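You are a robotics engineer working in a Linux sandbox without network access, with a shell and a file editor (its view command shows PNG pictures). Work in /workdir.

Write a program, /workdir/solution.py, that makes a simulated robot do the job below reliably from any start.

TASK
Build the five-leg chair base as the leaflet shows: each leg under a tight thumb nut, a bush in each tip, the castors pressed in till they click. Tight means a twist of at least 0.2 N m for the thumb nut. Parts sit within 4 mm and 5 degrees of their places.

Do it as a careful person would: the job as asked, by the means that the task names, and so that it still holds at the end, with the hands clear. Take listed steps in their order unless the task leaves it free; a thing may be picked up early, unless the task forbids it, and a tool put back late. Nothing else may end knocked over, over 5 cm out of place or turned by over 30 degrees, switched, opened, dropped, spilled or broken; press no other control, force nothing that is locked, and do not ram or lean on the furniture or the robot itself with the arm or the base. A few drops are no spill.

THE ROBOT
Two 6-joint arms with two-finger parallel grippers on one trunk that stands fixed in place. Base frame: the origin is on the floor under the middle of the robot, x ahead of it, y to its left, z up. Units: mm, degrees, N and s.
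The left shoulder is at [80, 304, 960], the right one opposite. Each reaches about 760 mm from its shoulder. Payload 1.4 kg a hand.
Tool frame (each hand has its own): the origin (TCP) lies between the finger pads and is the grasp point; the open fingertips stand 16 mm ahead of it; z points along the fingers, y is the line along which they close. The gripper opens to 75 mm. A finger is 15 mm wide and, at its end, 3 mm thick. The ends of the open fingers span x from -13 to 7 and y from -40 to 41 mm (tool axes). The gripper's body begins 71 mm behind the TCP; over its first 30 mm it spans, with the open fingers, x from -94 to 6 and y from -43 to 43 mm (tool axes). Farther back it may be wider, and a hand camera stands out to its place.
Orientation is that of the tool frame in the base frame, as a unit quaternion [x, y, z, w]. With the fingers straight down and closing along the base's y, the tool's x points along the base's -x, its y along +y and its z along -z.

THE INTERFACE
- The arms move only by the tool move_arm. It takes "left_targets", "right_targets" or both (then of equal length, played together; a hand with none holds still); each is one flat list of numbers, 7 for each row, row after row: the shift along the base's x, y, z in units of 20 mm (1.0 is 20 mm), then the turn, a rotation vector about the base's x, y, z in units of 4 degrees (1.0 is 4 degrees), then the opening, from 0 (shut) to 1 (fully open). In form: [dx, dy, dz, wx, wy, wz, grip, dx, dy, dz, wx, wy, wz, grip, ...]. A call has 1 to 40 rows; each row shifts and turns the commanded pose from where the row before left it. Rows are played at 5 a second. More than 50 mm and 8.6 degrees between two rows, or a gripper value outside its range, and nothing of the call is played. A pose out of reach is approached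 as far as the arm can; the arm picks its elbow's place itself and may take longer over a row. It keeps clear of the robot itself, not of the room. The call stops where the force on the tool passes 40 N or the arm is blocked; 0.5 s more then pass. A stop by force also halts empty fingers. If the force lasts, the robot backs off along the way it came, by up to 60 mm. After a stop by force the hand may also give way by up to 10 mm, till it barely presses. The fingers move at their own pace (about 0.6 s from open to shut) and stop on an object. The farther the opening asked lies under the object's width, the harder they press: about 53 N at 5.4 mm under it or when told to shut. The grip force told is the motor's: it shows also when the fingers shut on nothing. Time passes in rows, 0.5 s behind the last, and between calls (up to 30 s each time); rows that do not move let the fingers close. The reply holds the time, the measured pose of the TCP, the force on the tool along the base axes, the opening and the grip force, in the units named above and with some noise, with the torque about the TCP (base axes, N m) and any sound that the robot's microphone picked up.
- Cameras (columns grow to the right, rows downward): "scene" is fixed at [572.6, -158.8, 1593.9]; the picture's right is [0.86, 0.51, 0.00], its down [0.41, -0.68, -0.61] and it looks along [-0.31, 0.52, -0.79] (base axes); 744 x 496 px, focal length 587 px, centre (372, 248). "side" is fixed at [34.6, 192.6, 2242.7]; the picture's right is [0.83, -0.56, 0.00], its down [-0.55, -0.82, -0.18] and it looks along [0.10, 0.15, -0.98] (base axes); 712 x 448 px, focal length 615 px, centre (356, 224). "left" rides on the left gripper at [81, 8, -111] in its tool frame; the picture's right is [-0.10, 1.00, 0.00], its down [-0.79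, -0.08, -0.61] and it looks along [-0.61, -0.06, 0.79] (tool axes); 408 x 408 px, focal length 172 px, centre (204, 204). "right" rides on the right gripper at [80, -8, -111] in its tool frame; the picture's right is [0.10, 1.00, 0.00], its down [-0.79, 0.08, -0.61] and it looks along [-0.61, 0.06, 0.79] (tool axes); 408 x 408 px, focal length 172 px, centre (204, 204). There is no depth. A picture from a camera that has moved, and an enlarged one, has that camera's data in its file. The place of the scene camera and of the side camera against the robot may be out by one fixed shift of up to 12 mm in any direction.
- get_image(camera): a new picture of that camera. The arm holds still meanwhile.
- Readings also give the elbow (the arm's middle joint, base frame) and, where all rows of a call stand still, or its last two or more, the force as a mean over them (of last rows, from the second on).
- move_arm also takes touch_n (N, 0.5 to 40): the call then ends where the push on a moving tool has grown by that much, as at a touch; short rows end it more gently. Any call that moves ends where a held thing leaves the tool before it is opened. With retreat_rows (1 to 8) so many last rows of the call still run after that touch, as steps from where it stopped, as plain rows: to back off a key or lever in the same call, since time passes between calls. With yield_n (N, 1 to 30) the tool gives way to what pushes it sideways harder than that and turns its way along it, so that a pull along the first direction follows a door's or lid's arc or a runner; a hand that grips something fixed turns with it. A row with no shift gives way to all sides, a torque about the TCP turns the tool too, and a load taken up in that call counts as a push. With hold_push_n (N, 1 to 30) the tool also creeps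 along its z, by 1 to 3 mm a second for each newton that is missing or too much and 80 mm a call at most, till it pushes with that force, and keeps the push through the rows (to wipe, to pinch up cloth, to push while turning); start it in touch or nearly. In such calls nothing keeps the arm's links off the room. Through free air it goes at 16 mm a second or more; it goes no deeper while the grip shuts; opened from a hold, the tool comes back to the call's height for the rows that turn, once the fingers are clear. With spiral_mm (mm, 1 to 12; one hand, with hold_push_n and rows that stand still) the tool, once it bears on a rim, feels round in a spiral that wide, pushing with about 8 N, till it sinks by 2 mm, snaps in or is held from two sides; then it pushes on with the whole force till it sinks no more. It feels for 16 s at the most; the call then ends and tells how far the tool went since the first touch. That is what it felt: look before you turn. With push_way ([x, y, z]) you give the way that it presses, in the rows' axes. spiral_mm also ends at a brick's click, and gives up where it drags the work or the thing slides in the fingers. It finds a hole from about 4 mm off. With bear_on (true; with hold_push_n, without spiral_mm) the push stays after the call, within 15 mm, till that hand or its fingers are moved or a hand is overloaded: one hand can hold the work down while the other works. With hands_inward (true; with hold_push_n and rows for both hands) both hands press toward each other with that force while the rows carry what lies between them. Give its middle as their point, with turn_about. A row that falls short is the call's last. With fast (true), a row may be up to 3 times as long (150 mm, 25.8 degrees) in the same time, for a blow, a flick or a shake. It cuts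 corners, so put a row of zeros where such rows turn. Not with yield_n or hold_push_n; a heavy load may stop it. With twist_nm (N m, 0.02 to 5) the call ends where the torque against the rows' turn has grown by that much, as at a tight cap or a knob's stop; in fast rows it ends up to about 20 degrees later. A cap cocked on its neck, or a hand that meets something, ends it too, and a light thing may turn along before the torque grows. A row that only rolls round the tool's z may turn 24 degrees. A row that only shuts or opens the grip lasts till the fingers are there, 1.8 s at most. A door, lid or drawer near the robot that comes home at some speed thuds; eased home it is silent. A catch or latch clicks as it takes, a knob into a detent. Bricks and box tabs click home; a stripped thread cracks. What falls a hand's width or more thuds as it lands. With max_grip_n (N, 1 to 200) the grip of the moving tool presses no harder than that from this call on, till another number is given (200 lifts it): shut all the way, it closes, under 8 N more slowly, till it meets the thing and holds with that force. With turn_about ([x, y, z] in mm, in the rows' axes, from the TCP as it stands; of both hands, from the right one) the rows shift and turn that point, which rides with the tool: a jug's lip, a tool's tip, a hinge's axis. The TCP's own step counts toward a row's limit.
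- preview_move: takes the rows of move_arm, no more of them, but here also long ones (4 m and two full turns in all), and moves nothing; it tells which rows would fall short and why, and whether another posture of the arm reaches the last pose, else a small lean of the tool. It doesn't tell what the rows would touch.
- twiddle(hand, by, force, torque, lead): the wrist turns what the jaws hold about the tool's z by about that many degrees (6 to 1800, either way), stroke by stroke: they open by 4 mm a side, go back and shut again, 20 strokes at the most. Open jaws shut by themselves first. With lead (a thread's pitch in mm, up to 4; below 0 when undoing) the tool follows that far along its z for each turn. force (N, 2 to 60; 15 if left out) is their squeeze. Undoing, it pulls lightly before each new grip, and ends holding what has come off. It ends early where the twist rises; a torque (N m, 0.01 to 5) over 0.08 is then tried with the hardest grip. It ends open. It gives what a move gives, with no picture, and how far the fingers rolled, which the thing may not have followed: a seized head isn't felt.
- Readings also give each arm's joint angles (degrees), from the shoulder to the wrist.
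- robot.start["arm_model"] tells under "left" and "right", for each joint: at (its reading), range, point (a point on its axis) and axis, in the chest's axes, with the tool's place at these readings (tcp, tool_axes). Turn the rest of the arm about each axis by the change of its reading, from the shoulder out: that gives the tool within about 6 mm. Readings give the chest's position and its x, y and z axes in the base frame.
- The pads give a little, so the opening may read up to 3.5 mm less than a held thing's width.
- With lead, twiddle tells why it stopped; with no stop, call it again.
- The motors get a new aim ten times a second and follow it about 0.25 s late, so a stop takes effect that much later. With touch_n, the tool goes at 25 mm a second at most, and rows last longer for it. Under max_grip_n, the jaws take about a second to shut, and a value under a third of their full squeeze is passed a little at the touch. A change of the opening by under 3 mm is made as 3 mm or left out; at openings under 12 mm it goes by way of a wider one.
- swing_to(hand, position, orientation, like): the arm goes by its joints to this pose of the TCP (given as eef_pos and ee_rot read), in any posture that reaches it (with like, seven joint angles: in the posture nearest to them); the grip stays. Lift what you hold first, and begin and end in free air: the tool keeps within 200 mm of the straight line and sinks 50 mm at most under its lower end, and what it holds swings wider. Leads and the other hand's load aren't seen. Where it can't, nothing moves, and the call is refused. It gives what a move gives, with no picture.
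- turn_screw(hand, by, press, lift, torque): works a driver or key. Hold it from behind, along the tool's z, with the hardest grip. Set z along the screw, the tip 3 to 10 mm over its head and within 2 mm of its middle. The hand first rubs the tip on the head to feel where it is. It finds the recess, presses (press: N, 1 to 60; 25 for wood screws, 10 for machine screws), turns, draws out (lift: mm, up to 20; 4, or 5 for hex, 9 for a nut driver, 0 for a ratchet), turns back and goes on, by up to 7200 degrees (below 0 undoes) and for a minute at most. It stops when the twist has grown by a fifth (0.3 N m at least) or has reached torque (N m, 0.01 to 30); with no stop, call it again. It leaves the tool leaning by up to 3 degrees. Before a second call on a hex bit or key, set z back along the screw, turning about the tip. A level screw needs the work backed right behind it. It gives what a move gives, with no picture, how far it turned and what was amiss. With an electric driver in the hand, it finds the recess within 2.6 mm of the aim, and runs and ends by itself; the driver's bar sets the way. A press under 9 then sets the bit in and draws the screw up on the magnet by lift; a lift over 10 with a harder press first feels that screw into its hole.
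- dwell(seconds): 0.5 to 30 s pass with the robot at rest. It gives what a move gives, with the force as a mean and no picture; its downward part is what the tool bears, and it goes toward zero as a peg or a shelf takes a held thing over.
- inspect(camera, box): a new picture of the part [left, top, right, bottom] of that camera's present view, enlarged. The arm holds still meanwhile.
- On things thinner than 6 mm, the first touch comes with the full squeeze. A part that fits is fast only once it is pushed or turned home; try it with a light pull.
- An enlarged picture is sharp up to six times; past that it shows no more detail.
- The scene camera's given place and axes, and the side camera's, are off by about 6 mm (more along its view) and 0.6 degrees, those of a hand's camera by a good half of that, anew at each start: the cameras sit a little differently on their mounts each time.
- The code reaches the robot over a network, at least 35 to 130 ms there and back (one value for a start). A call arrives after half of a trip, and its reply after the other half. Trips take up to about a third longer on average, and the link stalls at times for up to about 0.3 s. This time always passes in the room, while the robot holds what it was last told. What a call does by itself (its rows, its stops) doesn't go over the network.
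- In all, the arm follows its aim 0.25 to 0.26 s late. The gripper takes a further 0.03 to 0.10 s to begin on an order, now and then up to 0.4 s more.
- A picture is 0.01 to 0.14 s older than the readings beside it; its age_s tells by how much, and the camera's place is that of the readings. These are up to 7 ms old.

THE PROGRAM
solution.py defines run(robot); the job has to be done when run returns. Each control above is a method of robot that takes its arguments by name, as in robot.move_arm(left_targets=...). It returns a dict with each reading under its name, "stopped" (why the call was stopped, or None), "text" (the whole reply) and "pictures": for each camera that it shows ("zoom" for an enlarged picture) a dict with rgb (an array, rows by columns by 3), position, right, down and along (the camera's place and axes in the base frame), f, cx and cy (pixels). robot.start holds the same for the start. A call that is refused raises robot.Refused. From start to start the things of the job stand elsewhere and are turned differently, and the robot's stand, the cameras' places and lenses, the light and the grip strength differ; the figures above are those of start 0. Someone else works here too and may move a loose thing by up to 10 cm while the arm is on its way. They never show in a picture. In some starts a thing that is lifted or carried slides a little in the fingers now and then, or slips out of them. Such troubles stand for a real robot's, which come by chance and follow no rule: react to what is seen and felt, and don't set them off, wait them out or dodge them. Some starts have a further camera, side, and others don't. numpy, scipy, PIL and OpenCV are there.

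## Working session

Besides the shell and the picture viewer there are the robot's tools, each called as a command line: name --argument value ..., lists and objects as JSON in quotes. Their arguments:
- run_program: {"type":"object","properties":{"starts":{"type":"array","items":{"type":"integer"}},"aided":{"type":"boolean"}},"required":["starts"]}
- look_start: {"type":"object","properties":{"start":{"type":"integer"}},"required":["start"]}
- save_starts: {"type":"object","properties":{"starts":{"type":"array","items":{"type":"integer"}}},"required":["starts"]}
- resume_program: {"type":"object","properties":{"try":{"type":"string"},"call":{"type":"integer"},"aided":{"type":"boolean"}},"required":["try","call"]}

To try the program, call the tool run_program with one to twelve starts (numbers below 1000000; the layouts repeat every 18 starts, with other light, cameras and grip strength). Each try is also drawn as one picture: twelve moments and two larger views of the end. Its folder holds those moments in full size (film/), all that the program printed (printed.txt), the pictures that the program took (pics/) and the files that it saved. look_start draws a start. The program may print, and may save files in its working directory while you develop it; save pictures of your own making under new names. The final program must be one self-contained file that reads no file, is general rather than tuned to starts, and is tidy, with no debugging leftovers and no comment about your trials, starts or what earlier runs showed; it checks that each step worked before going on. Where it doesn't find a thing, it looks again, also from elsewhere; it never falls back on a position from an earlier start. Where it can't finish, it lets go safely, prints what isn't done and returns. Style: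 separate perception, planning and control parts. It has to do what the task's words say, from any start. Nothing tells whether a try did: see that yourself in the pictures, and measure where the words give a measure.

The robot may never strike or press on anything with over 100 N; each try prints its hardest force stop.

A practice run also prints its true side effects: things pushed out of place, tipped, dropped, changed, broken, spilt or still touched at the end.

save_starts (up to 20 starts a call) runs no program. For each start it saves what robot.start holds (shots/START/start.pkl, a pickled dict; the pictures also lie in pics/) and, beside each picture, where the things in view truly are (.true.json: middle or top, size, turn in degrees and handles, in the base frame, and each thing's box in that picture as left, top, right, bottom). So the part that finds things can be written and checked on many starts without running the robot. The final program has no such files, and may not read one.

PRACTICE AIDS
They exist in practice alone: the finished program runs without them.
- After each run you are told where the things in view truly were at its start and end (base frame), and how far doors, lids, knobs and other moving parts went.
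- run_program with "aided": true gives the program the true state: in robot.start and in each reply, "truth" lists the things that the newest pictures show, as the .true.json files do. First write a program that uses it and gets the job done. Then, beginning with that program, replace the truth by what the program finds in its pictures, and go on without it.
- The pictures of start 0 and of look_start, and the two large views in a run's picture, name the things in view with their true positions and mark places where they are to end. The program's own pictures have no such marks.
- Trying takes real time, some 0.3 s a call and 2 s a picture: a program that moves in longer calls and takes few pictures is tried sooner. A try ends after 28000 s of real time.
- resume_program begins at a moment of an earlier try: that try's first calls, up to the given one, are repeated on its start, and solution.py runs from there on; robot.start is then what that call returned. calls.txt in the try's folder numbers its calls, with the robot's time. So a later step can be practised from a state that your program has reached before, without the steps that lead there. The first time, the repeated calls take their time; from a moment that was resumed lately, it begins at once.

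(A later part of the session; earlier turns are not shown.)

```bash
cd /workdir && cat m/40_parts.py m/45_scene.py m/50_space.py
```

```text
# =============================================================================
# Perception: finding and telling apart the loose parts
# =============================================================================

ORDER = ("leg", "nut", "bush", "castor")
ROUND = ("nut", "bush")
MIDDLES = {"leg": np.array([0, 0, 11.0]), "nut": np.array([0, 0, 10.5]), "bush": np.array([0, 0, 18.9]),
           "castor": CASTOR_AXLE}
# The ways in which a part can lie, as a turn and the height of its middle; the handiest comes first.
RESTS = {kind: np.array([shift(z=height) @ turn @ shift(*-MIDDLES[kind]) for turn, height in ways])
         for kind, ways in {
             "leg": [(turn_x(0), 11), (turn_x(90), 13.2), (turn_x(180), 11), (turn_x(270), 13.2)],
             "nut": [(turn_x(0), 10.5), (turn_y(90), 12.8), (turn_x(180), 5.1)],
             "bush": [(turn_x(0), 18.9), (turn_y(77.6), 12.3), (turn_x(180), 2.6)],
             "castor": [(turn_y(51), 25), (turn_y(-85), 25), (turn_x(90), 24.3), (turn_x(-90), 24.3)]}.items()}


def middle(part):
    return transform(part.pose, MIDDLES[part.kind])


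def rate_poses(views, shape, poses, offsets, tolerance):
    """How well a shape's edges agree with the views, for each pose shifted by each offset."""
    scores = np.zeros((len(poses), len(offsets)))
    place = transform(poses, shape.points[::16]).mean((0, 1))
    every = 1 + (len(poses) > 20)
    for view in views:
        if not view.shows(view.project(place)):
            continue
        eyes = transform(inverse(poses), view.camera.position)
        points, tangents = shape.edges(eyes)
        owners, edges = np.indices(points.shape[:2])[:, :, ::every].reshape(2, -1)
        points = points[owners, edges]
        shown = ~blocked(points + CHAMFER_DEPTH * unit(eyes[owners] - points), eyes[owners], shape.solids)
        owners, points, tangents = owners[shown], points[shown], tangents[edges[shown]]
        pixels, _, normals = edge_normals(view, transform(poses[owners], points[:, None])[:, 0],
                                          (poses[owners, :3, :3] @ tangents[..., None])[..., 0])
        responses = view.responses(int(np.clip(round(tolerance * view.scale(place)), 3, 15)))
        rows, columns = responses.shape[1:]
        layers = np.round(heading(normals) / 22.5).astype(int) % 8
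        cells = layers * rows * columns + np.floor(pixels).astype(int) @ [1, columns]
        steps = np.round(view.project(place + offsets) - view.project(place)).astype(int) @ [1, columns]
        values = responses.take(cells[:, None] + steps, mode="clip") - np.float32(0.15)
        values[~view.shows(pixels)] = 0
        scores += every * np.add.reduceat(values, np.searchsorted(owners, np.arange(len(poses))))
    return scores


def stands(kind, pose):
    """Whether a round part has its axis upright, so that its heading does not matter."""
    return kind in ROUND and abs(pose[2, 2]) > 0.99


def spun(kind, rest, step):
    return turn_z(np.arange(0, 1 if stands(kind, rest) else 360, step)) @ rest


def fit_part(views, kind, pose, freedom, screens):
    """A part fitted from a first guess, with its support; its merit is what it explains less what it lacks."""
    part = Body(kind, pose)
    reach = np.clip(3 * max(view.scale(part.position) for view in views), 4, 10)
    fit = Fit(views, [part], {part: freedom}, (reach, 0.7 * reach, 0.5 * reach, 2, 2), screens)
    above_clutter = rate_poses(views, part.shape, part.pose[None], np.zeros((1, 3)), 3.0)[0, 0]
    part.merit, part.support = (fit.hits[part] - 0.4 * fit.seen[part] + above_clutter) / len(views), fit.support()
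    return part


def guesses(views, kind, place, reach, floor, ends=(0,)):
    """The best pose, with its rating, for each way in which a part can lie on the floor round this place."""
    step = max(reach / 7, 1.5)
    x, y = grid(*[np.arange(-reach, reach + 0.1, step)] * 2)
    offsets = np.c_[x, y, 0 * x]
    offsets[:, 2] = floor.top(place + offsets, 2) - place[2]
    rests, found = list(RESTS[kind]), []
    if kind == "castor" and np.ptp(offsets[:, 2]) > 5:
        rests += [nudge(np.r_[0, 0, 0, lean, 0, 0], WHEEL_RADIUS * UP) @ rest for rest in rests[:2] for lean in (-14, 14)]
    for rest in rests:
        poses = shift(*place) @ np.concatenate(
            [spun(kind, shift(end) @ rest, 5 if kind == "leg" else 15) for end in ends])
        scores = rate_poses(views, SHAPES[kind], poses, offsets, max(3.0, step))
        pose, offset = np.unravel_index(scores.argmax(), scores.shape)
        found.append((scores.max() / len(views), shift(*offsets[offset]) @ poses[pose]))
    return sorted(found, key=lambda guess: -guess[0])


def best_guess(views, kind, poses, screens):
    """Fits guesses as lying just so, and the best of them also as leaning, and returns the best part."""
    parts = [fit_part(views, kind, pose, sliding(4, 0 if stands(kind, pose) else 8), screens) for pose in poses]
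    part = max(parts, key=lambda part: part.merit)
    if 0.25 < part.support < 0.88:
        leaning = fit_part(views, kind, part.pose, loosely(4, 8), screens)
        if leaning.support > part.support + 0.07 and leaning.merit > 1.1 * part.merit:
            return leaning
    return part


def believable(part, screens):
    """Whether a fitted part shows well enough, and not where another is."""
    others = [solid for body in screens if body.kind in ORDER for solid in body.solids()]
    return (part.support > (0.6 if part.kind == "leg" else 0.42) and part.merit > 22
            and inside(transform(part.pose, part.shape.points), others, 1).mean() < 0.2)


def identify(views, place, floor, screens):
    """The part that shows round a place on the floor, or None."""
    rated = {"leg": guesses(views, "leg", place, 14, floor, (-69, 69)),
             "castor": guesses(views, "castor", place, 32, floor),
             **{kind: guesses(views, kind, place, 14, floor) for kind in ROUND}}
    enough = max(0.5 * max(found[0][0] for found in rated.values()), 14)
    parts = [best_guess(views, kind, [pose for score, pose in found[:3] if score > 0.75 * found[0][0]], screens)
             for kind, found in rated.items() if found[0][0] > enough]
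    return max((part for part in parts if believable(part, screens)), key=lambda part: part.merit, default=None)


def racked_castor(views, hole, screens):
    """The castor that stands in the rack's hole at this place, or None."""
    poses = shift(*hole - UP) @ turn_z(np.arange(0, 360, 6.0)) @ turn_y(2)
    scores = rate_poses(views, SHAPES["castor"], poses, np.zeros((1, 3)), 3.0)
    part = fit_part(views, "castor", poses[scores.argmax()], np.diag([0.3, 0.3, 0.1, 1, 1, 6]), screens)
    return part if believable(part, screens) and part.support > 0.55 and length(part.position - hole) < 4 else None


def solid_corners(solid):
    pose, half, is_round = solid
    angles = np.radians(np.arange(15, 360, 30) if is_round else np.arange(45, 360, 90))
    ring = np.c_[np.cos(angles), np.sin(angles)] * (1.03 if is_round else np.sqrt(2))
    return transform(pose, np.array([(x, y, z) for x, y in ring for z in (-1, 1)]) * half)


def stir(views, places, solids):
    """How much the views show at each place of edges that run all ways and are not those of the solids."""
    total, count = np.zeros(len(places)), np.zeros(len(places))
    for view in views:
        covered = view.hidden.copy()
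        for solid in solids:
            view.cover(covered, solid_corners(solid), 3)
        across, down = view.slopes()
        products = [(a * b).sum(2) for a, b in ((across, across), (across, down), (down, down))]
        power = products[0] + products[2] + 1e-9
        weight = np.clip((np.sqrt(power) - 0.02) / 0.04, 0, 1) * (covered == 0) / power
        xx, xy, yy = (cv2.GaussianBlur(product * weight, (0, 0), 8 * view.scale(places.mean(0)))
                      for product in products)
        pixels = view.project(places)
        clear = view.shows(pixels) & (view.sample(covered, pixels[None])[0] == 0)
        total += clear * np.sqrt(np.maximum(view.sample((xx + yy) / 2 - np.hypot((xx - yy) / 2, xy), pixels[None])[0], 0))
        count += clear
    return total / (count + 0.3)


def find_parts(views, scene, centre, half, thorough=False):
    """Finds anew the loose parts in a square round the centre; if thorough, also faint ones and those on the hub."""
    square = inverse(shift(*centre) @ turn_z(heading(scene.board.pose[:3, 0])))
    scene.loose = [part for part in scene.loose if abs(transform(square, middle(part))[:2]).max() > half]
    for hole in transform(scene.board.pose, RACK_HOLES):
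        part = abs(transform(square, hole)[:2]).max() < half + 20 and racked_castor(views, hole, scene.bodies())
        scene.loose += [part] if part else []
    x, y = grid(*[np.arange(-half - 12, half + 12.1, 3.0)] * 2)
    places = transform(inverse(square), np.c_[x, y, 0 * x])
    floor = Relief(np.minimum(scene.ground.heights, scene.level)).plus(scene.assembly() * thorough)
    places[:, 2] = floor.top(places)
    on_board = transform(inverse(scene.board.pose), places)
    untried, signs = (on_board[:, 0] > -BOARD_HALF[0] - 45) & (on_board[:, 1] < BOARD_HALF[1] + 12), None
    for _ in range(30):
        if signs is None:
            known = [scene.mount, scene.leaflet, *scene.loose] + scene.assembly() * (not thorough)
            solids = scene.board.solids()[1:] + [solid for body in known for solid in body.solids()]
            signs = stir(views, places + 14 * UP, solids)
        best = (signs * untried).argmax()
        if signs[best] * untried[best] < (0.15 if thorough else 0.27):
            return
        untried &= length(places - places[best]) > 20
        part = identify(views, places[best], floor, scene.bodies())
        if part:
            scene.loose.append(part)
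            signs = None


# =============================================================================
# Perception: what is known of the work place
# =============================================================================

PLACES = range(5)


class Scene:
    """The fixtures, the parts that lie about, and those that are fitted (by kind and place)."""

    def __init__(self, board, hub, leaflet):
        self.board, self.hub, self.leaflet = board, hub, leaflet
        self.mount = Body("mount", np.eye(4))
        self.loose, self.fitted = [], {}
        self.surveyed = False
        self.settle()

    @property
    def level(self):
        return self.board.position[2]

    def settle(self):
        """Maps the things that do not move."""
        self.ground = Relief(self.level - BOARD_THICKNESS).plus(
            [self.board, self.leaflet, self.mount, Body("offside", self.board.pose)])

    def assembly(self):
        return [self.hub, *self.fitted.values()]

    def bodies(self):
        return [self.board, *self.assembly(), *self.loose]

    def relief(self, without=()):
        """The heights of all but the given bodies; before the survey, all lies under a blanket."""
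        relief = self.ground.plus([body for body in self.assembly() + self.loose if body not in without])
        if not self.surveyed:
            relief.heights = np.maximum(relief.heights, self.level + 90)
        return relief

    def seat(self, kind, place):
        """The pose in which a part of this kind is to end at that place."""
        spoke = self.hub.pose @ turn_z(72 * place)
        if kind == "leg":
            return spoke @ shift(STUD_RADIUS - LEG_HOLE, 0, CHANNEL_FLOOR)
        if kind == "nut":
            return spoke @ shift(STUD_RADIUS, 0, CHANNEL_FLOOR + LEG_HEIGHT)
        if kind == "bush":
            return self.fitted["leg", place].pose @ shift(LEG_SOCKET, 0, LEG_HEIGHT - BUSH_BODY)
        return shift(*self.fitted["bush", place].position + BUSH_HEIGHT * UP) @ turn_z(heading(spoke[:3, 0]))

    def open_places(self, kind):
        """The places that lack a part of this kind and have what must be there before it."""
        before = ORDER[:ORDER.index(kind)]
        return [place for place in PLACES if (kind, place) not in self.fitted
                and all((other, place) in self.fitted for other in before)]

    def missing(self, kind):
        """How many parts of this kind are nowhere known."""
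        return len(PLACES) - sum(body.kind == kind for body in self.bodies())

    def supply(self, kind):
        """The loose parts of a kind; of too many, the most clearly seen."""
        parts = sorted((part for part in self.loose if part.kind == kind), key=lambda part: -part.merit)
        return parts[:len(parts) + self.missing(kind)]

    def carry(self, motion, but=()):
        """Moves the hub and all that is fitted to it."""
        for body in self.assembly():
            if body not in but:
                body.pose = motion @ body.pose


# =============================================================================
# Planning: free space and routes
# =============================================================================

class Relief:
    """The height of whatever stands at each place of a grid."""

    CELL, CORNER, SIZE = 2.0, np.array([-400.0, -800.0]), np.array([700, 1000])

    def __init__(self, heights):
        self.heights = np.broadcast_to(np.float32(heights), self.SIZE).copy()
        self._widened = {}

    def _cells(self, points):
        return np.clip(np.round((points[..., :2] - self.CORNER) / self.CELL), 0, self.SIZE - 1).astype(int)

    def plus(self, bodies):
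        relief = Relief(self.heights)
        for solid in (solid for body in bodies for solid in body.solids()):
            middle, reach = solid[0][:3, 3], abs(solid[0][:3, :3]) @ solid[1]
            low, high = self._cells(middle - reach), self._cells(middle + reach) + 1
            rows, columns = grid(np.arange(low[0], high[0]), np.arange(low[1], high[1]))
            starts = np.c_[self.CORNER + self.CELL * np.c_[rows, columns], np.zeros(len(rows))]
            enter, leave = crossing(solid, starts, np.tile(UP, (len(rows), 1)))
            relief.heights[rows, columns] = np.maximum(relief.heights[rows, columns], leave * (leave > enter))
        return relief

    def top(self, points, margin=0):
        """The greatest height within margin of each point."""
        if margin not in self._widened:
            across = 2 * int(margin / self.CELL) + 1
            disc = cv2.getStructuringElement(cv2.MORPH_ELLIPSE, (across, across))
            self._widened[margin] = cv2.dilate(self.heights, disc)
        cells = self._cells(points)
        return self._widened[margin][cells[..., 0], cells[..., 1]]

    def gap(self, poses, points, margin):
        """How far the points, at each of the poses, are above all within margin of them."""
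        placed = transform(poses, points)
        return (placed[..., 2] - self.top(placed, margin)).min(-1)


def joint_line(start, goal, step=6.5):
    count = int(abs(goal - start).max() / step) + 1
    return start + np.linspace(0, 1, count + 1)[1:, None] * (goal - start)


def plan_route(errors, start, goal, points, relief):
    """Joint readings that take the hand (its points, tool frame) up, across and down, no higher than needed."""
    def rise(joints, height):
        tool = errors.links(joints)[-1]
        lift = height - transform(tool, points)[:, 2].min()
        if lift < 3:
            return joints[None]
        lifts = np.linspace(0, lift, int(lift / 22) + 2)[1:]
        return np.r_[[joints], within_limits(errors.joints_for(shift(z=lifts) @ tool))]

    for height in relief.heights.min() + np.arange(40, 320, 20):
        up, down = rise(start, height), rise(goal, height)[::-1]
        for via in (down[0], np.r_[up[-1, 0], down[0, 1:]], np.r_[down[0, 0], up[-1, 1:]]):
            dense = np.r_[joint_line(up[-1], via, 2), joint_line(via, down[0], 2)]
            if relief.gap(errors.links(dense)[-1], points, 20).min() > 14:
                return np.r_[up[1:], joint_line(up[-1], via), joint_line(via, down[0]), down[1:]]
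    raise Trouble("there is no free way for the arm")


def hand_pose(side, reach, swing, height, roll=0.0, tilt=0.0, tilt_way=0.0):
    """A tool pose by its place round the shoulder; the fingers tilt outward, or tilt_way from that."""
    foot = shoulder(side) * [1, 1, 0]
    return (shift(*foot) @ turn_z(swing) @ shift(reach, 0, height) @ turn_z(tilt_way) @ turn_y(-tilt)
            @ turn_z(roll - tilt_way) @ FINGERS_DOWN)


def lookout_pose(side, point, distance=380.0):
    """A tool pose from which the hand's camera sees the point clear of the fingers."""
    away = point - shoulder(side)
    slant = np.clip(np.degrees(np.arctan2(length(away[:2]) - 290, 330)), -10, 48)
    return (shift(*point) @ turn_z(heading(away)) @ turn_y(-slant) @ shift(z=distance) @ turn_y(12)
            @ FINGERS_DOWN @ shift(-80, 0, 111))
```

```bash
cd /workdir && cat m/60_control.py m/70_looking.py
```

```text
# =============================================================================
# Control
# =============================================================================

class Arm:
    """One arm: its readings, its true pose and its moves.

    Friction makes a joint trail its command by LAG, and load by a bias that is
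    learnt on the way, so every path is played with that much lead. Steps too small
    for that are made by short kicks of the command.
    """

    LAG = np.array([0.33, 1.3, 0.75, 0.62, 0.57, 0.53])
    KICK_YIELD = np.array([0.6, 0.5, 0.65, 0.35, 0.33, 0.4])
    ROW_SHIFT, ROW_TURN, MAX_ROWS = 48.0, 8.3, 40

    def __init__(self, robot, side, picture):
        self.robot, self.side, self.lens = robot, side, Lens(picture)
        self.take_readings(robot.start)
        self.command, self.grip = forward(side, self.joints), self.width
        self.errors = ArmErrors(side, inverse(self.command) @ stated_camera_pose(picture))
        self.sense, self.correction = np.zeros(6), np.eye(4)
        self.bias = np.array([0.0, -0.3, 0.0, 0.0, 0.0, 0.0])
        self.kick_threshold = np.outer([1.7, 1.7], self.LAG)
        self.load, self.hold = None, None       # the part in the fingers and its pose in the tool frame

    # ---- readings and true poses

    def take_readings(self, reply):
        joints, position, quaternion, force, moment = (
            np.array(reply[f"{self.side}_{name}"], float)
            for name in ("joint angles", "eef_pos", "ee_rot", "contact_force", "moment"))
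        joints = np.delete(joints, 2)
        pose = make_pose(position, Rotation.from_quat(quaternion).as_matrix())
        weights = np.array([1.0, 1.0, 1.0, 0.5, 0.5, 0.5])
        slopes = jacobian(self.side, joints) * weights[:, None]
        miss = difference(pose, forward(self.side, joints)) * weights
        self.joints = joints + np.linalg.solve(slopes.T @ slopes + np.eye(6), slopes.T @ miss)
        self.force, self.moment = force, moment
        self.width, self.squeeze = reply[f"{self.side}_grip_width"], reply[f"{self.side}_finger_force"]

    def tool_at(self, joints):
        return self.correction @ self.errors.links(joints, self.sense)[-1]

    @property
    def tool(self):
        return self.tool_at(self.joints)

    def joints_for(self, tool):
        return within_limits(self.errors.joints_for(inverse(self.correction) @ tool))

    def correct(self, camera):
        """Takes the camera's fitted pose as the truth round about here."""
        self.correction = camera.pose @ inverse(self.tool @ self.errors.mount()) @ self.correction

    def points(self):
        """Points on the hand and on what it holds (tool frame)."""
        load = transform(self.hold, self.load.shape.points[::3]) if self.load else np.zeros((0, 3))
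        return np.r_[finger_points(self.width), hand_points(self.side, self.width), load]

    # ---- pictures

    def view(self, picture, camera=None):
        """A view of this arm's camera, in which the hand itself is hidden."""
        view = View(picture, camera or Camera(self.tool @ self.errors.mount()))
        for corners in hand_hulls(self.width):
            view.hide(transform(view.camera.pose @ inverse(self.errors.mount()), corners), 1.0)
        return view

    def picture(self):
        return self.robot.get_image(camera=self.side)["pictures"][self.side]

    def look(self):
        return self.view(self.picture())

    def look_at(self, point, radius, camera=None):
        """An enlarged view round a point, or None where the camera does not cover it."""
        camera = camera or Camera(self.tool @ self.errors.mount())
        box = self.lens.box_round(transform(inverse(camera.pose), point), radius)
        return box and self.view(self.robot.inspect(camera=self.side, box=box)["pictures"]["zoom"], camera)

    # ---- moves

    def call(self, name, **options):
        reply = getattr(self.robot, name)(**options)
        self.take_readings(reply)
        return reply

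    def send(self, commands, grip=None, **options):
        """Plays commanded joint angles, a row for each, and returns the last reply."""
        self.grip = float(np.clip(self.grip if grip is None else grip, 0, FULL_OPENING))
        rows, poses = [], [self.command]
        for goal in forward(self.side, commands):
            step = difference(goal, poses[-1])
            count = int(max(length(step[:3]) / self.ROW_SHIFT, length(step[3:]) / self.ROW_TURN)) + 1
            rows += [np.r_[step[:3] / 20 / count, step[3:] / 4 / count, self.grip / FULL_OPENING]] * count
            poses.append(goal)
        for first in range(0, len(rows), self.MAX_ROWS):
            targets = np.concatenate(rows[first:first + self.MAX_ROWS]).tolist()
            reply = self.call("move_arm", **{f"{self.side}_targets": targets}, **options)
            if reply["stopped"]:
                self.command = self._command_after_stop(np.array(poses), reply["stopped"])
                return reply
        self.command = poses[-1]
        return reply

    def _command_after_stop(self, poses, reason):
        """A stop leaves the command on the played line, as far along as the tool got, or at the tool."""
        read = forward(self.side, self.joints)
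        if "line" not in reason:
            return read
        shares = np.linspace(0, 1, 10)[:, None, None, None]
        poses = (poses[:-1] * (1 - shares) + poses[1:] * shares).reshape(-1, 4, 4)
        misses = difference(poses, read)
        nearest = poses[(length(misses[:, :3]) + length(misses[:, 3:])).argmin()]
        return make_pose(nearest[:3, 3], Rotation.from_matrix(nearest[:3, :3]).as_matrix())

    def follow(self, path, grip=None, rest=2, free=True, **options):
        """Moves along a path of joint readings; a move through free air refines the bias."""
        commands, joints, run = [], self.joints, np.zeros(6)
        for target in path:
            step, joints = target - joints, target
            self.sense = np.clip(self.sense + step / 0.1, -1, 1)
            run = np.where(run * step < 0, 0, run) + step
            commands.append(target + self.bias + self.LAG * np.clip(run / 0.1, -1, 1))
        reply = self.send(commands + commands[-1:] * rest, grip, **options)
        if free and rest >= 2 and not reply["stopped"]:
            self.bias = self.bias + 0.4 * (abs(run) > 1.2) * np.clip(joints - self.joints, -0.8, 0.8)
        return reply

    def go(self, path, grip=None, rest=2, free=True):
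        """Follows a path on which nothing should stop the arm."""
        stopped = self.follow(path, grip, rest, free)["stopped"]
        if stopped:
            raise Trouble(f"the {self.side} arm stopped: {stopped}")

    def set_grip(self, grip, rows=3, **options):
        """Opens or shuts the fingers while the joints are left at ease."""
        return self.send([self.joints + self.bias] * rows, grip, **options)

    def line(self, goal, step=12.0):
        """Joint readings along the straight line from the tool's true pose to the goal."""
        start = self.tool
        way = difference(goal, start)
        count = int(max(length(way[:3]), 4 * length(way[3:])) / step) + 1
        joints = self.joints_for(np.array([blend(start, goal, k / count) for k in range(count + 1)]))
        sense = np.clip(self.sense + (joints[-1] - joints[0]) / 0.1, -1, 1)
        return joints[1:] + ArmErrors.BACKLASH * sense

    def kick(self, steps):
        """Shifts joints by fractions of a degree, and learns how hard a kick that takes."""
        before, ways, kicked = self.joints, (steps > 0).astype(int), np.flatnonzero(steps)
        ease = before + self.bias
        push = np.sign(steps) * self.kick_threshold[ways, np.arange(6)] + steps / self.KICK_YIELD
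        self.send([ease, ease + push, ease])
        moved = self.joints - before
        short = np.sign(steps) * (steps - moved) / self.KICK_YIELD
        self.kick_threshold[ways[kicked], kicked] += 0.5 * np.clip(short, -0.6, 0.6)[kicked]
        self.kick_threshold = np.clip(self.kick_threshold, 0.7 * self.LAG, 4 * self.LAG)
        self.sense = np.clip(self.sense + np.where(steps != 0, moved, 0) / 0.1, -1, 1)

    def dip_angle(self, point, height):
        """The turn of the shoulder alone that takes a point (tool frame) to that height."""
        angle = 0.0
        for _ in range(3):
            joints = self.joints + angle * np.eye(6)[1]
            place = transform(self.tool_at(joints), point)
            angle += (height - place[2]) / jacobian(self.side, joints, place)[2, 1]
        return angle

    def dip(self, point, height, push=0.0, **options):
        """Lowers or lifts by the shoulder alone, so that the other joints stay exactly put."""
        angle = self.dip_angle(point, height)
        lever = abs(jacobian(self.side, self.joints)[2, 1]) * 0.0573
        lead = np.sign(angle) * self.LAG[1] + push * lever / 1.4
        ease, count = self.joints + self.bias, int(abs(angle) / 0.6) + 1
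        turns = np.r_[0, lead * 0.7, lead + np.linspace(0, angle, count + 1)[1:], lead + angle]
        self.sense[1] = np.sign(angle)
        return self.send(ease + turns[:, None] * np.eye(6)[1], **options)

    def trim(self, goal, point, tolerance, yaw_matters=True):
        """Kicks the joints till a dip would take the point (tool frame) through its place at the goal."""
        target = transform(goal, point)
        for _ in range(10):
            joints = self.joints + self.dip_angle(point, target[2]) * np.eye(6)[1]
            tool = self.tool_at(joints)
            miss = np.r_[target - transform(tool, point), difference(goal, tool)[3:]]
            weights = np.array([1, 1, 10, 0.4, 0.4, 0.6 * yaw_matters + 0.01])
            coarse = length(miss[:2]) > 1.2 or length(miss[3:] * weights[3:]) > 0.6
            if length(miss[:2]) < tolerance and not coarse:
                return True
            costs = np.array([0.3, 0.01, 0.6, 0.2, 0.2, 0.3] if coarse else [1e3, 0.01, 1e3, 0.2, 0.2, 1e3])
            slopes = jacobian(self.side, joints, transform(tool, point)) * weights[:, None]
            steps = np.linalg.solve(slopes.T @ slopes + np.diag(costs ** 2), slopes.T @ (miss * weights))
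            steps[1] = 0
            self.kick(np.where(abs(steps) > [0.06, 1, 0.15, 0.03, 0.04, 0.15], np.clip(0.85 * steps, -0.8, 0.8), 0))
        return False


# =============================================================================
# Control: moving the cameras about and keeping the scene up to date
# =============================================================================

PARKINGS = [{"left": 55, "right": -55}, {"left": 105, "right": -55}, {"left": 5, "right": -100}]
# Poses from which an arm learns its errors: reach, swing, height, roll, tilt, way of the tilt.
TOUR = [(340, 0, 210, 0, 0, 0), (380, 22, 160, -70, 0, 0), (400, -18, 160, 70, 0, 0), (440, 0, 140, 20, 30, 0),
        (360, 12, 160, -30, 25, -90), (300, -12, 190, 40, 20, 90), (450, 0, 120, -60, 0, 0),
        (560, -8, 170, 0, 35, 0), (330, 0, 120, 0, 0, 0)]
TILE = 300.0


class Workshop:
    """The robot with its arms and cameras, and what it knows of the scene."""

    def __init__(self, robot):
        pictures = robot.start["pictures"]
        self.robot = robot
        self.arms = {side: Arm(robot, side, pictures[side]) for side in MIRROR}
        self.fixed = {name: (Lens(picture), Camera(stated_camera_pose(picture)))
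                      for name, picture in pictures.items() if name not in MIRROR}
        self.parking, self.parked, self.scene = PARKINGS[0], set(), None

    # ---- getting about

    def travel(self, arm, tool, grip=None, rest=2):
        """Takes the tool to a pose by a free route, while the other arm keeps out of the way."""
        self.park(*[other for other in self.arms.values() if other is not arm])
        self.parked.discard(arm.side)
        self._drive(arm, tool, grip, rest)

    def park(self, *arms):
        for arm in arms:
            if arm.side not in self.parked:
                self._drive(arm, hand_pose(arm.side, 240, self.parking[arm.side], 1010, tilt=5), None, 0)
                self.parked.add(arm.side)

    def _drive(self, arm, tool, grip, rest):
        arm.correction = np.eye(4)
        goal = arm.joints_for(tool)
        if self.scene is None:
            path = joint_line(arm.joints, goal)
        else:
            path = plan_route(arm.errors, arm.joints, goal, arm.points(), self.scene.relief())
        arm.go(path, grip, rest)

    # ---- first finding the work

    def fixed_view(self, name, picture=None):
        """A view of a fixed camera in which the arms are hidden."""
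        picture = picture or self.robot.get_image(camera=name)["pictures"][name]
        return self.hide_arms(View(picture, self.fixed[name][1]))

    def hide_arms(self, view, but=None):
        for arm in self.arms.values():
            for corners in arm_hulls(arm.errors.links(arm.joints)) * (arm is not but):
                view.hide(corners, 5)
        return view

    def locate(self):
        """Finds the hub, the board and the leaflet, parking the arms elsewhere if they hide them."""
        for self.parking in PARKINGS:
            self.parked.clear()
            self.park(*self.arms.values())
            views = [self.fixed_view(name) for name in self.fixed]
            found = [(view, *find_hub(view)) for view in views]
            view, hub, fit = max(found, key=lambda entry: entry[2].hits[entry[1]])
            if fit.support() > 0.6 and fit.seen[hub] > 250:
                board, fit = find_board(view, hub)
                if fit.support() > 0.5:
                    break
        else:
            raise Trouble("the hub and its board were not found")
        board.pose = board.pose @ turn_z(180 * (heading(board.pose[:3, 0]) ** 2 > 110 ** 2))
        hub.pose = shift(z=board.position[2] - hub.position[2]) @ hub.pose
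        for other in views:
            if other is not view:
                find_camera(other, [board, hub], loosely(15, 1.5) ** 2)
        self.scene = Scene(board, hub, find_leaflet(views, board))

    def calibrate(self, arm, target):
        """Learns an arm's errors from its camera's views of the board and the hub."""
        scene, good = self.scene, 0
        away = target - shoulder(arm.side)
        for number, (reach, swing, height, *turns) in enumerate(TOUR * 2):
            again = number >= len(TOUR)
            if again and good >= 7:
                break
            lean = np.clip((length(away[:2]) - 450) / 8, 0, 25) * (reach < 500)
            tool = hand_pose(arm.side, reach + 5 * lean, heading(away) + swing, scene.level + height + 40 * again, *turns)
            tool = nudge(np.r_[0, 0, 0, lean * unit(np.cross(away, UP))], tool[:3, 3]) @ tool
            if scene.relief().gap(tool, arm.points(), 30) < 10:
                continue
            self.travel(arm, tool, FULL_OPENING, 3)
            good += self._sight(arm)
        if good < 4:
            raise Trouble(f"the {arm.side} hand's camera does not make out the board")

    def _sight(self, arm):
        picture, errors, hub = arm.picture(), arm.errors, self.scene.hub
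        view = View(picture, Camera(errors.mount()))
        fit = Fit([view], [Body("fingers", np.eye(4), finger_shape(arm.width))], {view.camera: loosely(6, 1)})
        if fit.support() > 0.7:
            errors.learn(np.full(6, np.nan), np.zeros(6), view.camera.pose, fit.covariance(view.camera))
        view, bodies, screens = arm.view(picture), [self.scene.board, hub], [self.scene.mount]
        self.hide_arms(view, but=arm)
        fit = find_camera(view, bodies, errors.camera_covariance(arm.joints, arm.sense), screens)
        if fit.support() < 0.5 or sum(fit.seen.values()) < 80:
            return False
        fit = Fit([view], bodies, {view.camera: loosely(5, 1), hub: sliding(0.5, 0.1)}, (4, 3, 2, 2), screens)
        errors.learn(arm.joints, arm.sense, view.camera.pose, fit.covariance(view.camera))
        return True

    def get_ready(self):
        self.locate()
        scene, (left, right) = self.scene, self.arms.values()
        self.calibrate(left, scene.hub.position)
        scene.mount.pose = left.errors.foot()
        scene.settle()
        right.errors.values[:3] = left.errors.values[:3]
        self.calibrate(right, transform(scene.board.pose, [-60, -290, 0]))

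    # ---- finding the parts

    def tiles(self):
        """Middles of squares that cover the board and the table round it, the likeliest first."""
        places = [(x, y, 0) for y in (-170, -450, 320, 80) for x in (180, -110)]
        return list(transform(self.scene.board.pose, places))

    def tile_views(self, centres, distance=380.0):
        """For each square, enlarged views of the fixed cameras and of the nearer hand's."""
        self.park(*self.arms.values())
        pictures = []
        for centre in centres:
            boxes = {name: lens.box_round(transform(inverse(camera.pose), centre), 0.68 * TILE)
                     for name, (lens, camera) in self.fixed.items()}
            pictures.append({name: self.robot.inspect(camera=name, box=box)["pictures"]["zoom"]
                             for name, box in boxes.items() if box})
        tiles = [[self.fixed_view(name, picture) for name, picture in tile.items()] for tile in pictures]
        for centre in centres:
            arm = min(self.arms.values(), key=lambda arm: length(centre - shoulder(arm.side)))
            self.travel(arm, lookout_pose(arm.side, centre, distance), FULL_OPENING)
            wide = self.observe(arm)[0][0]
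            yield centre, tiles.pop(0) + [arm.look_at(centre, 0.55 * TILE, wide.camera) or wide]

    def observe(self, arm, free=None, spots=(), screens=()):
        """Fits the hand's camera and the free bodies to a wide view and to close ones of the spots."""
        scene, free = self.scene, free or {}
        wide = arm.look()
        views = [wide] + [view for view in (arm.look_at(*spot, wide.camera) for spot in spots) if view]
        freedom = {wide.camera: np.linalg.cholesky(arm.errors.camera_covariance(arm.joints, arm.sense)), **free}
        bodies = list({body: None for body in [scene.board, scene.hub, *free]})
        screens, hub_before = [scene.mount, *scene.bodies(), *screens], scene.hub.pose
        fit = Fit([wide], bodies, freedom, screens=screens)
        if spots:
            fit = Fit(views, bodies, freedom, (10, 7, 5, 3, 2, 2), screens)
        scene.carry(scene.hub.pose @ inverse(hub_before), but=bodies)
        arm.correct(wide.camera)
        return views, fit
```

```bash
cd /workdir && cat devrun.py dev.py t7.py x/s1.py last.sh; ls x x/old
```

```text
import pickle,time,traceback,re,os,io
np.set_printoptions(precision=2,suppress=True,linewidth=250)
cv2.setNumThreads(1)
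BASE=0
class Logged:
    def __init__(s,robot):
        s.r=robot;s.start=robot.start;s.Refused=robot.Refused;s.log=[('start',{},s.slim(robot.start))];s.last=dict(robot.start)
    def slim(s,r):
        r=dict(r)
        if 'pictures' in r: r['pictures']={k:{a:b for a,b in dict(p).items() if a!='rgb'} for k,p in r['pictures'].items()}
        return r
    def __getattr__(s,name):
        if name.startswith('_'): raise AttributeError(name)
        def call(**k):
            try: r=getattr(s.r,name)(**k)
            except s.Refused as e:
                s.log.append((name,k,{'refused':str(e)}));P('REFUSED',name,str(e)[:200]);raise
            s.log.append((name,k,s.slim(r)));s.last.update(r)
            if r.get('stopped') or 'heard' in r['text']: P('  !!',name,'#%d'%N(),r.get('stopped'),[l for l in extra(r) if 'heard' in l])
            return r
        return call
_out=[]
def P(*v):
    if not _out: _out.append(open('out.txt','w',buffering=1))
    print(*v,file=_out[0])
def N(): return BASE+len(R.log)-1
def extra(r): return [l for l in r['text'].split('\n') if not re.match(r'(left_|right_|chest|time_s)',l)]
class Pk(pickle.Pickler):
    def persistent_id(s,o):
        if isinstance(o,type) and globals().get(o.__name__) is o and o.__module__==Body.__module__: return 'c:'+o.__name__
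        if isinstance(o,Logged): return 'r:'
        if isinstance(o,Shape):
            for k,v in SHAPES.items():
                if v is o: return 's:'+k
        if isinstance(o,Relief): return 'n:'
class Un(pickle.Unpickler):
    def persistent_load(s,p): return {'c':lambda:globals()[p[2:]],'r':lambda:globals().get('R'),'s':lambda:SHAPES[p[2:]],'n':lambda:None}[p[0]]()
def dump(name,obj):
    with open(name,'wb') as f: Pk(f).dump(obj)
def undump(name): return Un(open(name,'rb')).load()
def checkpoint(W): dump('ck_%d.pkl'%N(),W);P('CHECKPOINT',N(),'t%.0f'%R.last['time_s'],'cpu%.0f'%time.process_time())
def restore(run,n):
    global BASE
    import glob
    BASE=n;W=undump(glob.glob(f'/workdir/runs/{run}_*/ck_{n}.pkl')[0]);W.scene.settle();return W
def overlay(view,bodies,scale=1,screens=(),mask=False):
    im=view.rgb.copy()
    if mask: im[view.hidden>0]=(im[view.hidden>0]*.7+np.array([0,50,0])).astype(np.uint8)
    im=cv2.resize(im,None,fx=scale,fy=scale,interpolation=cv2.INTER_CUBIC);S=[s for b in list(bodies)+list(screens) for s in b.solids()]
    col={'board':(0,255,255),'hub':(255,0,255),'leg':(0,255,0),'nut':(255,0,0),'bush':(0,0,255),'castor':(255,255,0)}
    for b in bodies:
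        Q,_=visible_edges(view,b,S)
        for u in view.project(transform(b.pose,Q))*scale-.5: cv2.circle(im,(int(u[0]*16),int(u[1]*16)),14,col.get(b.kind,(255,0,0)),-1,cv2.LINE_AA,4)
    return im
def side_by_side(ims):
    h=max(i.shape[0] for i in ims);return np.hstack([np.pad(i,((0,h-i.shape[0]),(0,0),(0,0))) for i in ims])
def snap(tag,views,bodies): cv2.imwrite(f'o{N():04d}_{tag}.jpg',side_by_side([overlay(v,bodies) for v in views])[...,::-1])
def after(cls,name):
    def deco(f):
        old=getattr(cls,name) if cls else globals()[name]
        def new(*a,**k):
            r=old(*a,**k);f(r,*a,**k);return r
        setattr(cls,name,new) if cls else globals().__setitem__(name,new)
    return deco
def run(robot):
    global R
    R=Logged(robot)
    try: main(R)
    except Exception: P(traceback.format_exc());print(traceback.format_exc()[-400:])
    finally: pickle.dump(R.log,open('log.pkl','wb'));P('END t%.0f cpu%.0f'%(R.last['time_s'],time.process_time()))
import glob,pickle,numpy as np,cv2,os,json,sys
from PIL import Image
_src=''.join(open(f).read() for f in sorted(glob.glob('/workdir/m/*.py')))+'\n'+open('/workdir/devrun.py').read()
_f='/workdir/v/_all.py';open(_f,'w').write(_src)
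exec(compile(_src,_f,'exec'))
P=print
def save(ims,name='a',gamma=1,cols=99):
    rows=[side_by_side(ims[k:k+cols]) for k in range(0,len(ims),cols)];w=max(r.shape[1] for r in rows)
    im=np.vstack([np.pad(r,((0,0),(0,w-r.shape[1]),(0,0))) for r in rows])
    Image.fromarray((255*(im/255.)**gamma).astype(np.uint8)).save(f'/workdir/v/{name}.png')
def rundir(start,run='*'): return sorted(glob.glob(f'/workdir/runs/{run}_start{start}'))[-1]
def loadlog(run): return pickle.load(open(run+'/log.pkl','rb'))
def rd(f): return np.array(Image.open(f).convert('RGB'))
def truth_of(s):
    T={}
    for f in glob.glob(f'/workdir/shots/{s%18}/pics/*.true.json')+glob.glob(f'/workdir/shots/{s%18+18}/pics/*.true.json'):
        for t in json.load(open(f))['things']: T[(t['name'],tuple(t['centre']))]=t
    return list(T.values())
def start_of(s): return pickle.load(open(f'/workdir/shots/{s}/start.pkl','rb'))
def mkview(d):
    v=View(d,Camera(d['pose']));v.hidden=d['hidden'];return v
def tiles_of(s):
    W,out=undump(sorted(glob.glob(f'/workdir/runs/*_start{s}/tiles.pkl'))[-1]);W.scene.settle();return W,out
from dev import *
import dev,time
KN={'base leg':'leg','thumb nut':'nut','castor bush':'bush','braked castor':'castor'}
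def describe(p): return '%s %s t%.0f'%(p.kind,middle(p).round(),angle_between(p.pose[:3,2],UP))
_id=dev.identify;V_=os.environ.get('V')
def bg(views,place,floor,screens):
    p=_id(views,place,floor,screens);bg.n+=1
    fr=sys._getframe(1).f_locals;sg=fr['signs'][fr['best']]
    if V_: print('%d,%d:%.2f%s'%(*place[:2],sg,' %s%d'%(p.kind.upper(),p.merit) if p else ''),end='; ')
    return p
dev.identify=bg
ims=[]
for s in map(int,sys.argv[2:]):
    W,T=tiles_of(s);S=W.scene;S.loose=[];t=time.time();bg.n=0
    for c,V in T:
        if os.environ.get('NOSIDE') and len(V)==3: V=[V[0],V[2]]
        find_parts([mkview(d) for d in V],S,c,TILE/2)
    print(s,'%.0fs'%(time.time()-t),bg.n,'tries; missing',[S.missing(k) for k in ORDER],'weakest',['%s %.0f/%.2f'%(describe(p),p.merit,p.support) for p in sorted(S.loose,key=lambda p:p.merit)[:2-sum(min(S.missing(k),0) for k in ORDER)]],flush=True)
    S.surveyed=True;dump(f'v/world{s}.pkl',W)
    X,Y=np.meshgrid(np.arange(360,-260,-1.),np.arange(470,-600,-1.),indexing='ij');G=transform(S.board.pose,np.dstack([X,Y,0*X+8]));im=np.zeros(X.shape+(3,),np.uint8);best=np.full(X.shape,1e9)
    for c,V in T:
        v=mkview(V[1 if len(V)==3 else 0]);u=v.project(G);d=np.where((u>0).all(-1)&(u<v.size).all(-1),length(G-c),1e9);m=d<best;best[m]=d[m];im[m]=v.sample(overlay(v,S.loose),u)[m]
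    cv2.putText(im,str(s),(5,25),0,1,(255,0,0),2);ims.append(im)
save(ims,sys.argv[1],cols=2)
_fc=find_camera
def find_camera(view,bodies,*a):
    p=view.camera.pose;f=_fc(view,bodies,*a);P('cam #%d %.2f'%(N(),f.support()),sum(f.seen.values()),difference(view.camera.pose,p));return f
@after(None,'find_hub')
def _(r,*a,**k): P('hub %.2f'%r[1].support(),r[1].seen[r[0]],r[0].position)
@after(None,'find_board')
def _(r,*a,**k): P('board %.2f'%r[1].support(),r[0].position,heading(r[0].pose[:3,0]))
def main(R):
    W=Workshop(R);W.get_ready()
    for a in W.arms.values(): P(a.errors.values)
    checkpoint(W);out=[]
    for c,V in W.tile_views(W.tiles()):
        out.append((c,[dict(rgb=v.rgb,f=v.focal,cx=v.centre[0],cy=v.centre[1],pose=v.camera.pose,hidden=v.hidden) for v in V]))
    dump('tiles.pkl',(W,out));checkpoint(W)
d=$(ls -d /workdir/runs/* | tail -1); echo $d; cat $d/out.txt | cut -c1-${1:-420}; ls $d/o*.png 2>/dev/null | xargs -n1 basename | tr '\n' ' '
x:
old
s1.py

x/old:
common.py
e1.py
e10.py
e2.py
e3.py
e4.py
e5.py
e6.py
e7.py
e8.py
e9.py
```

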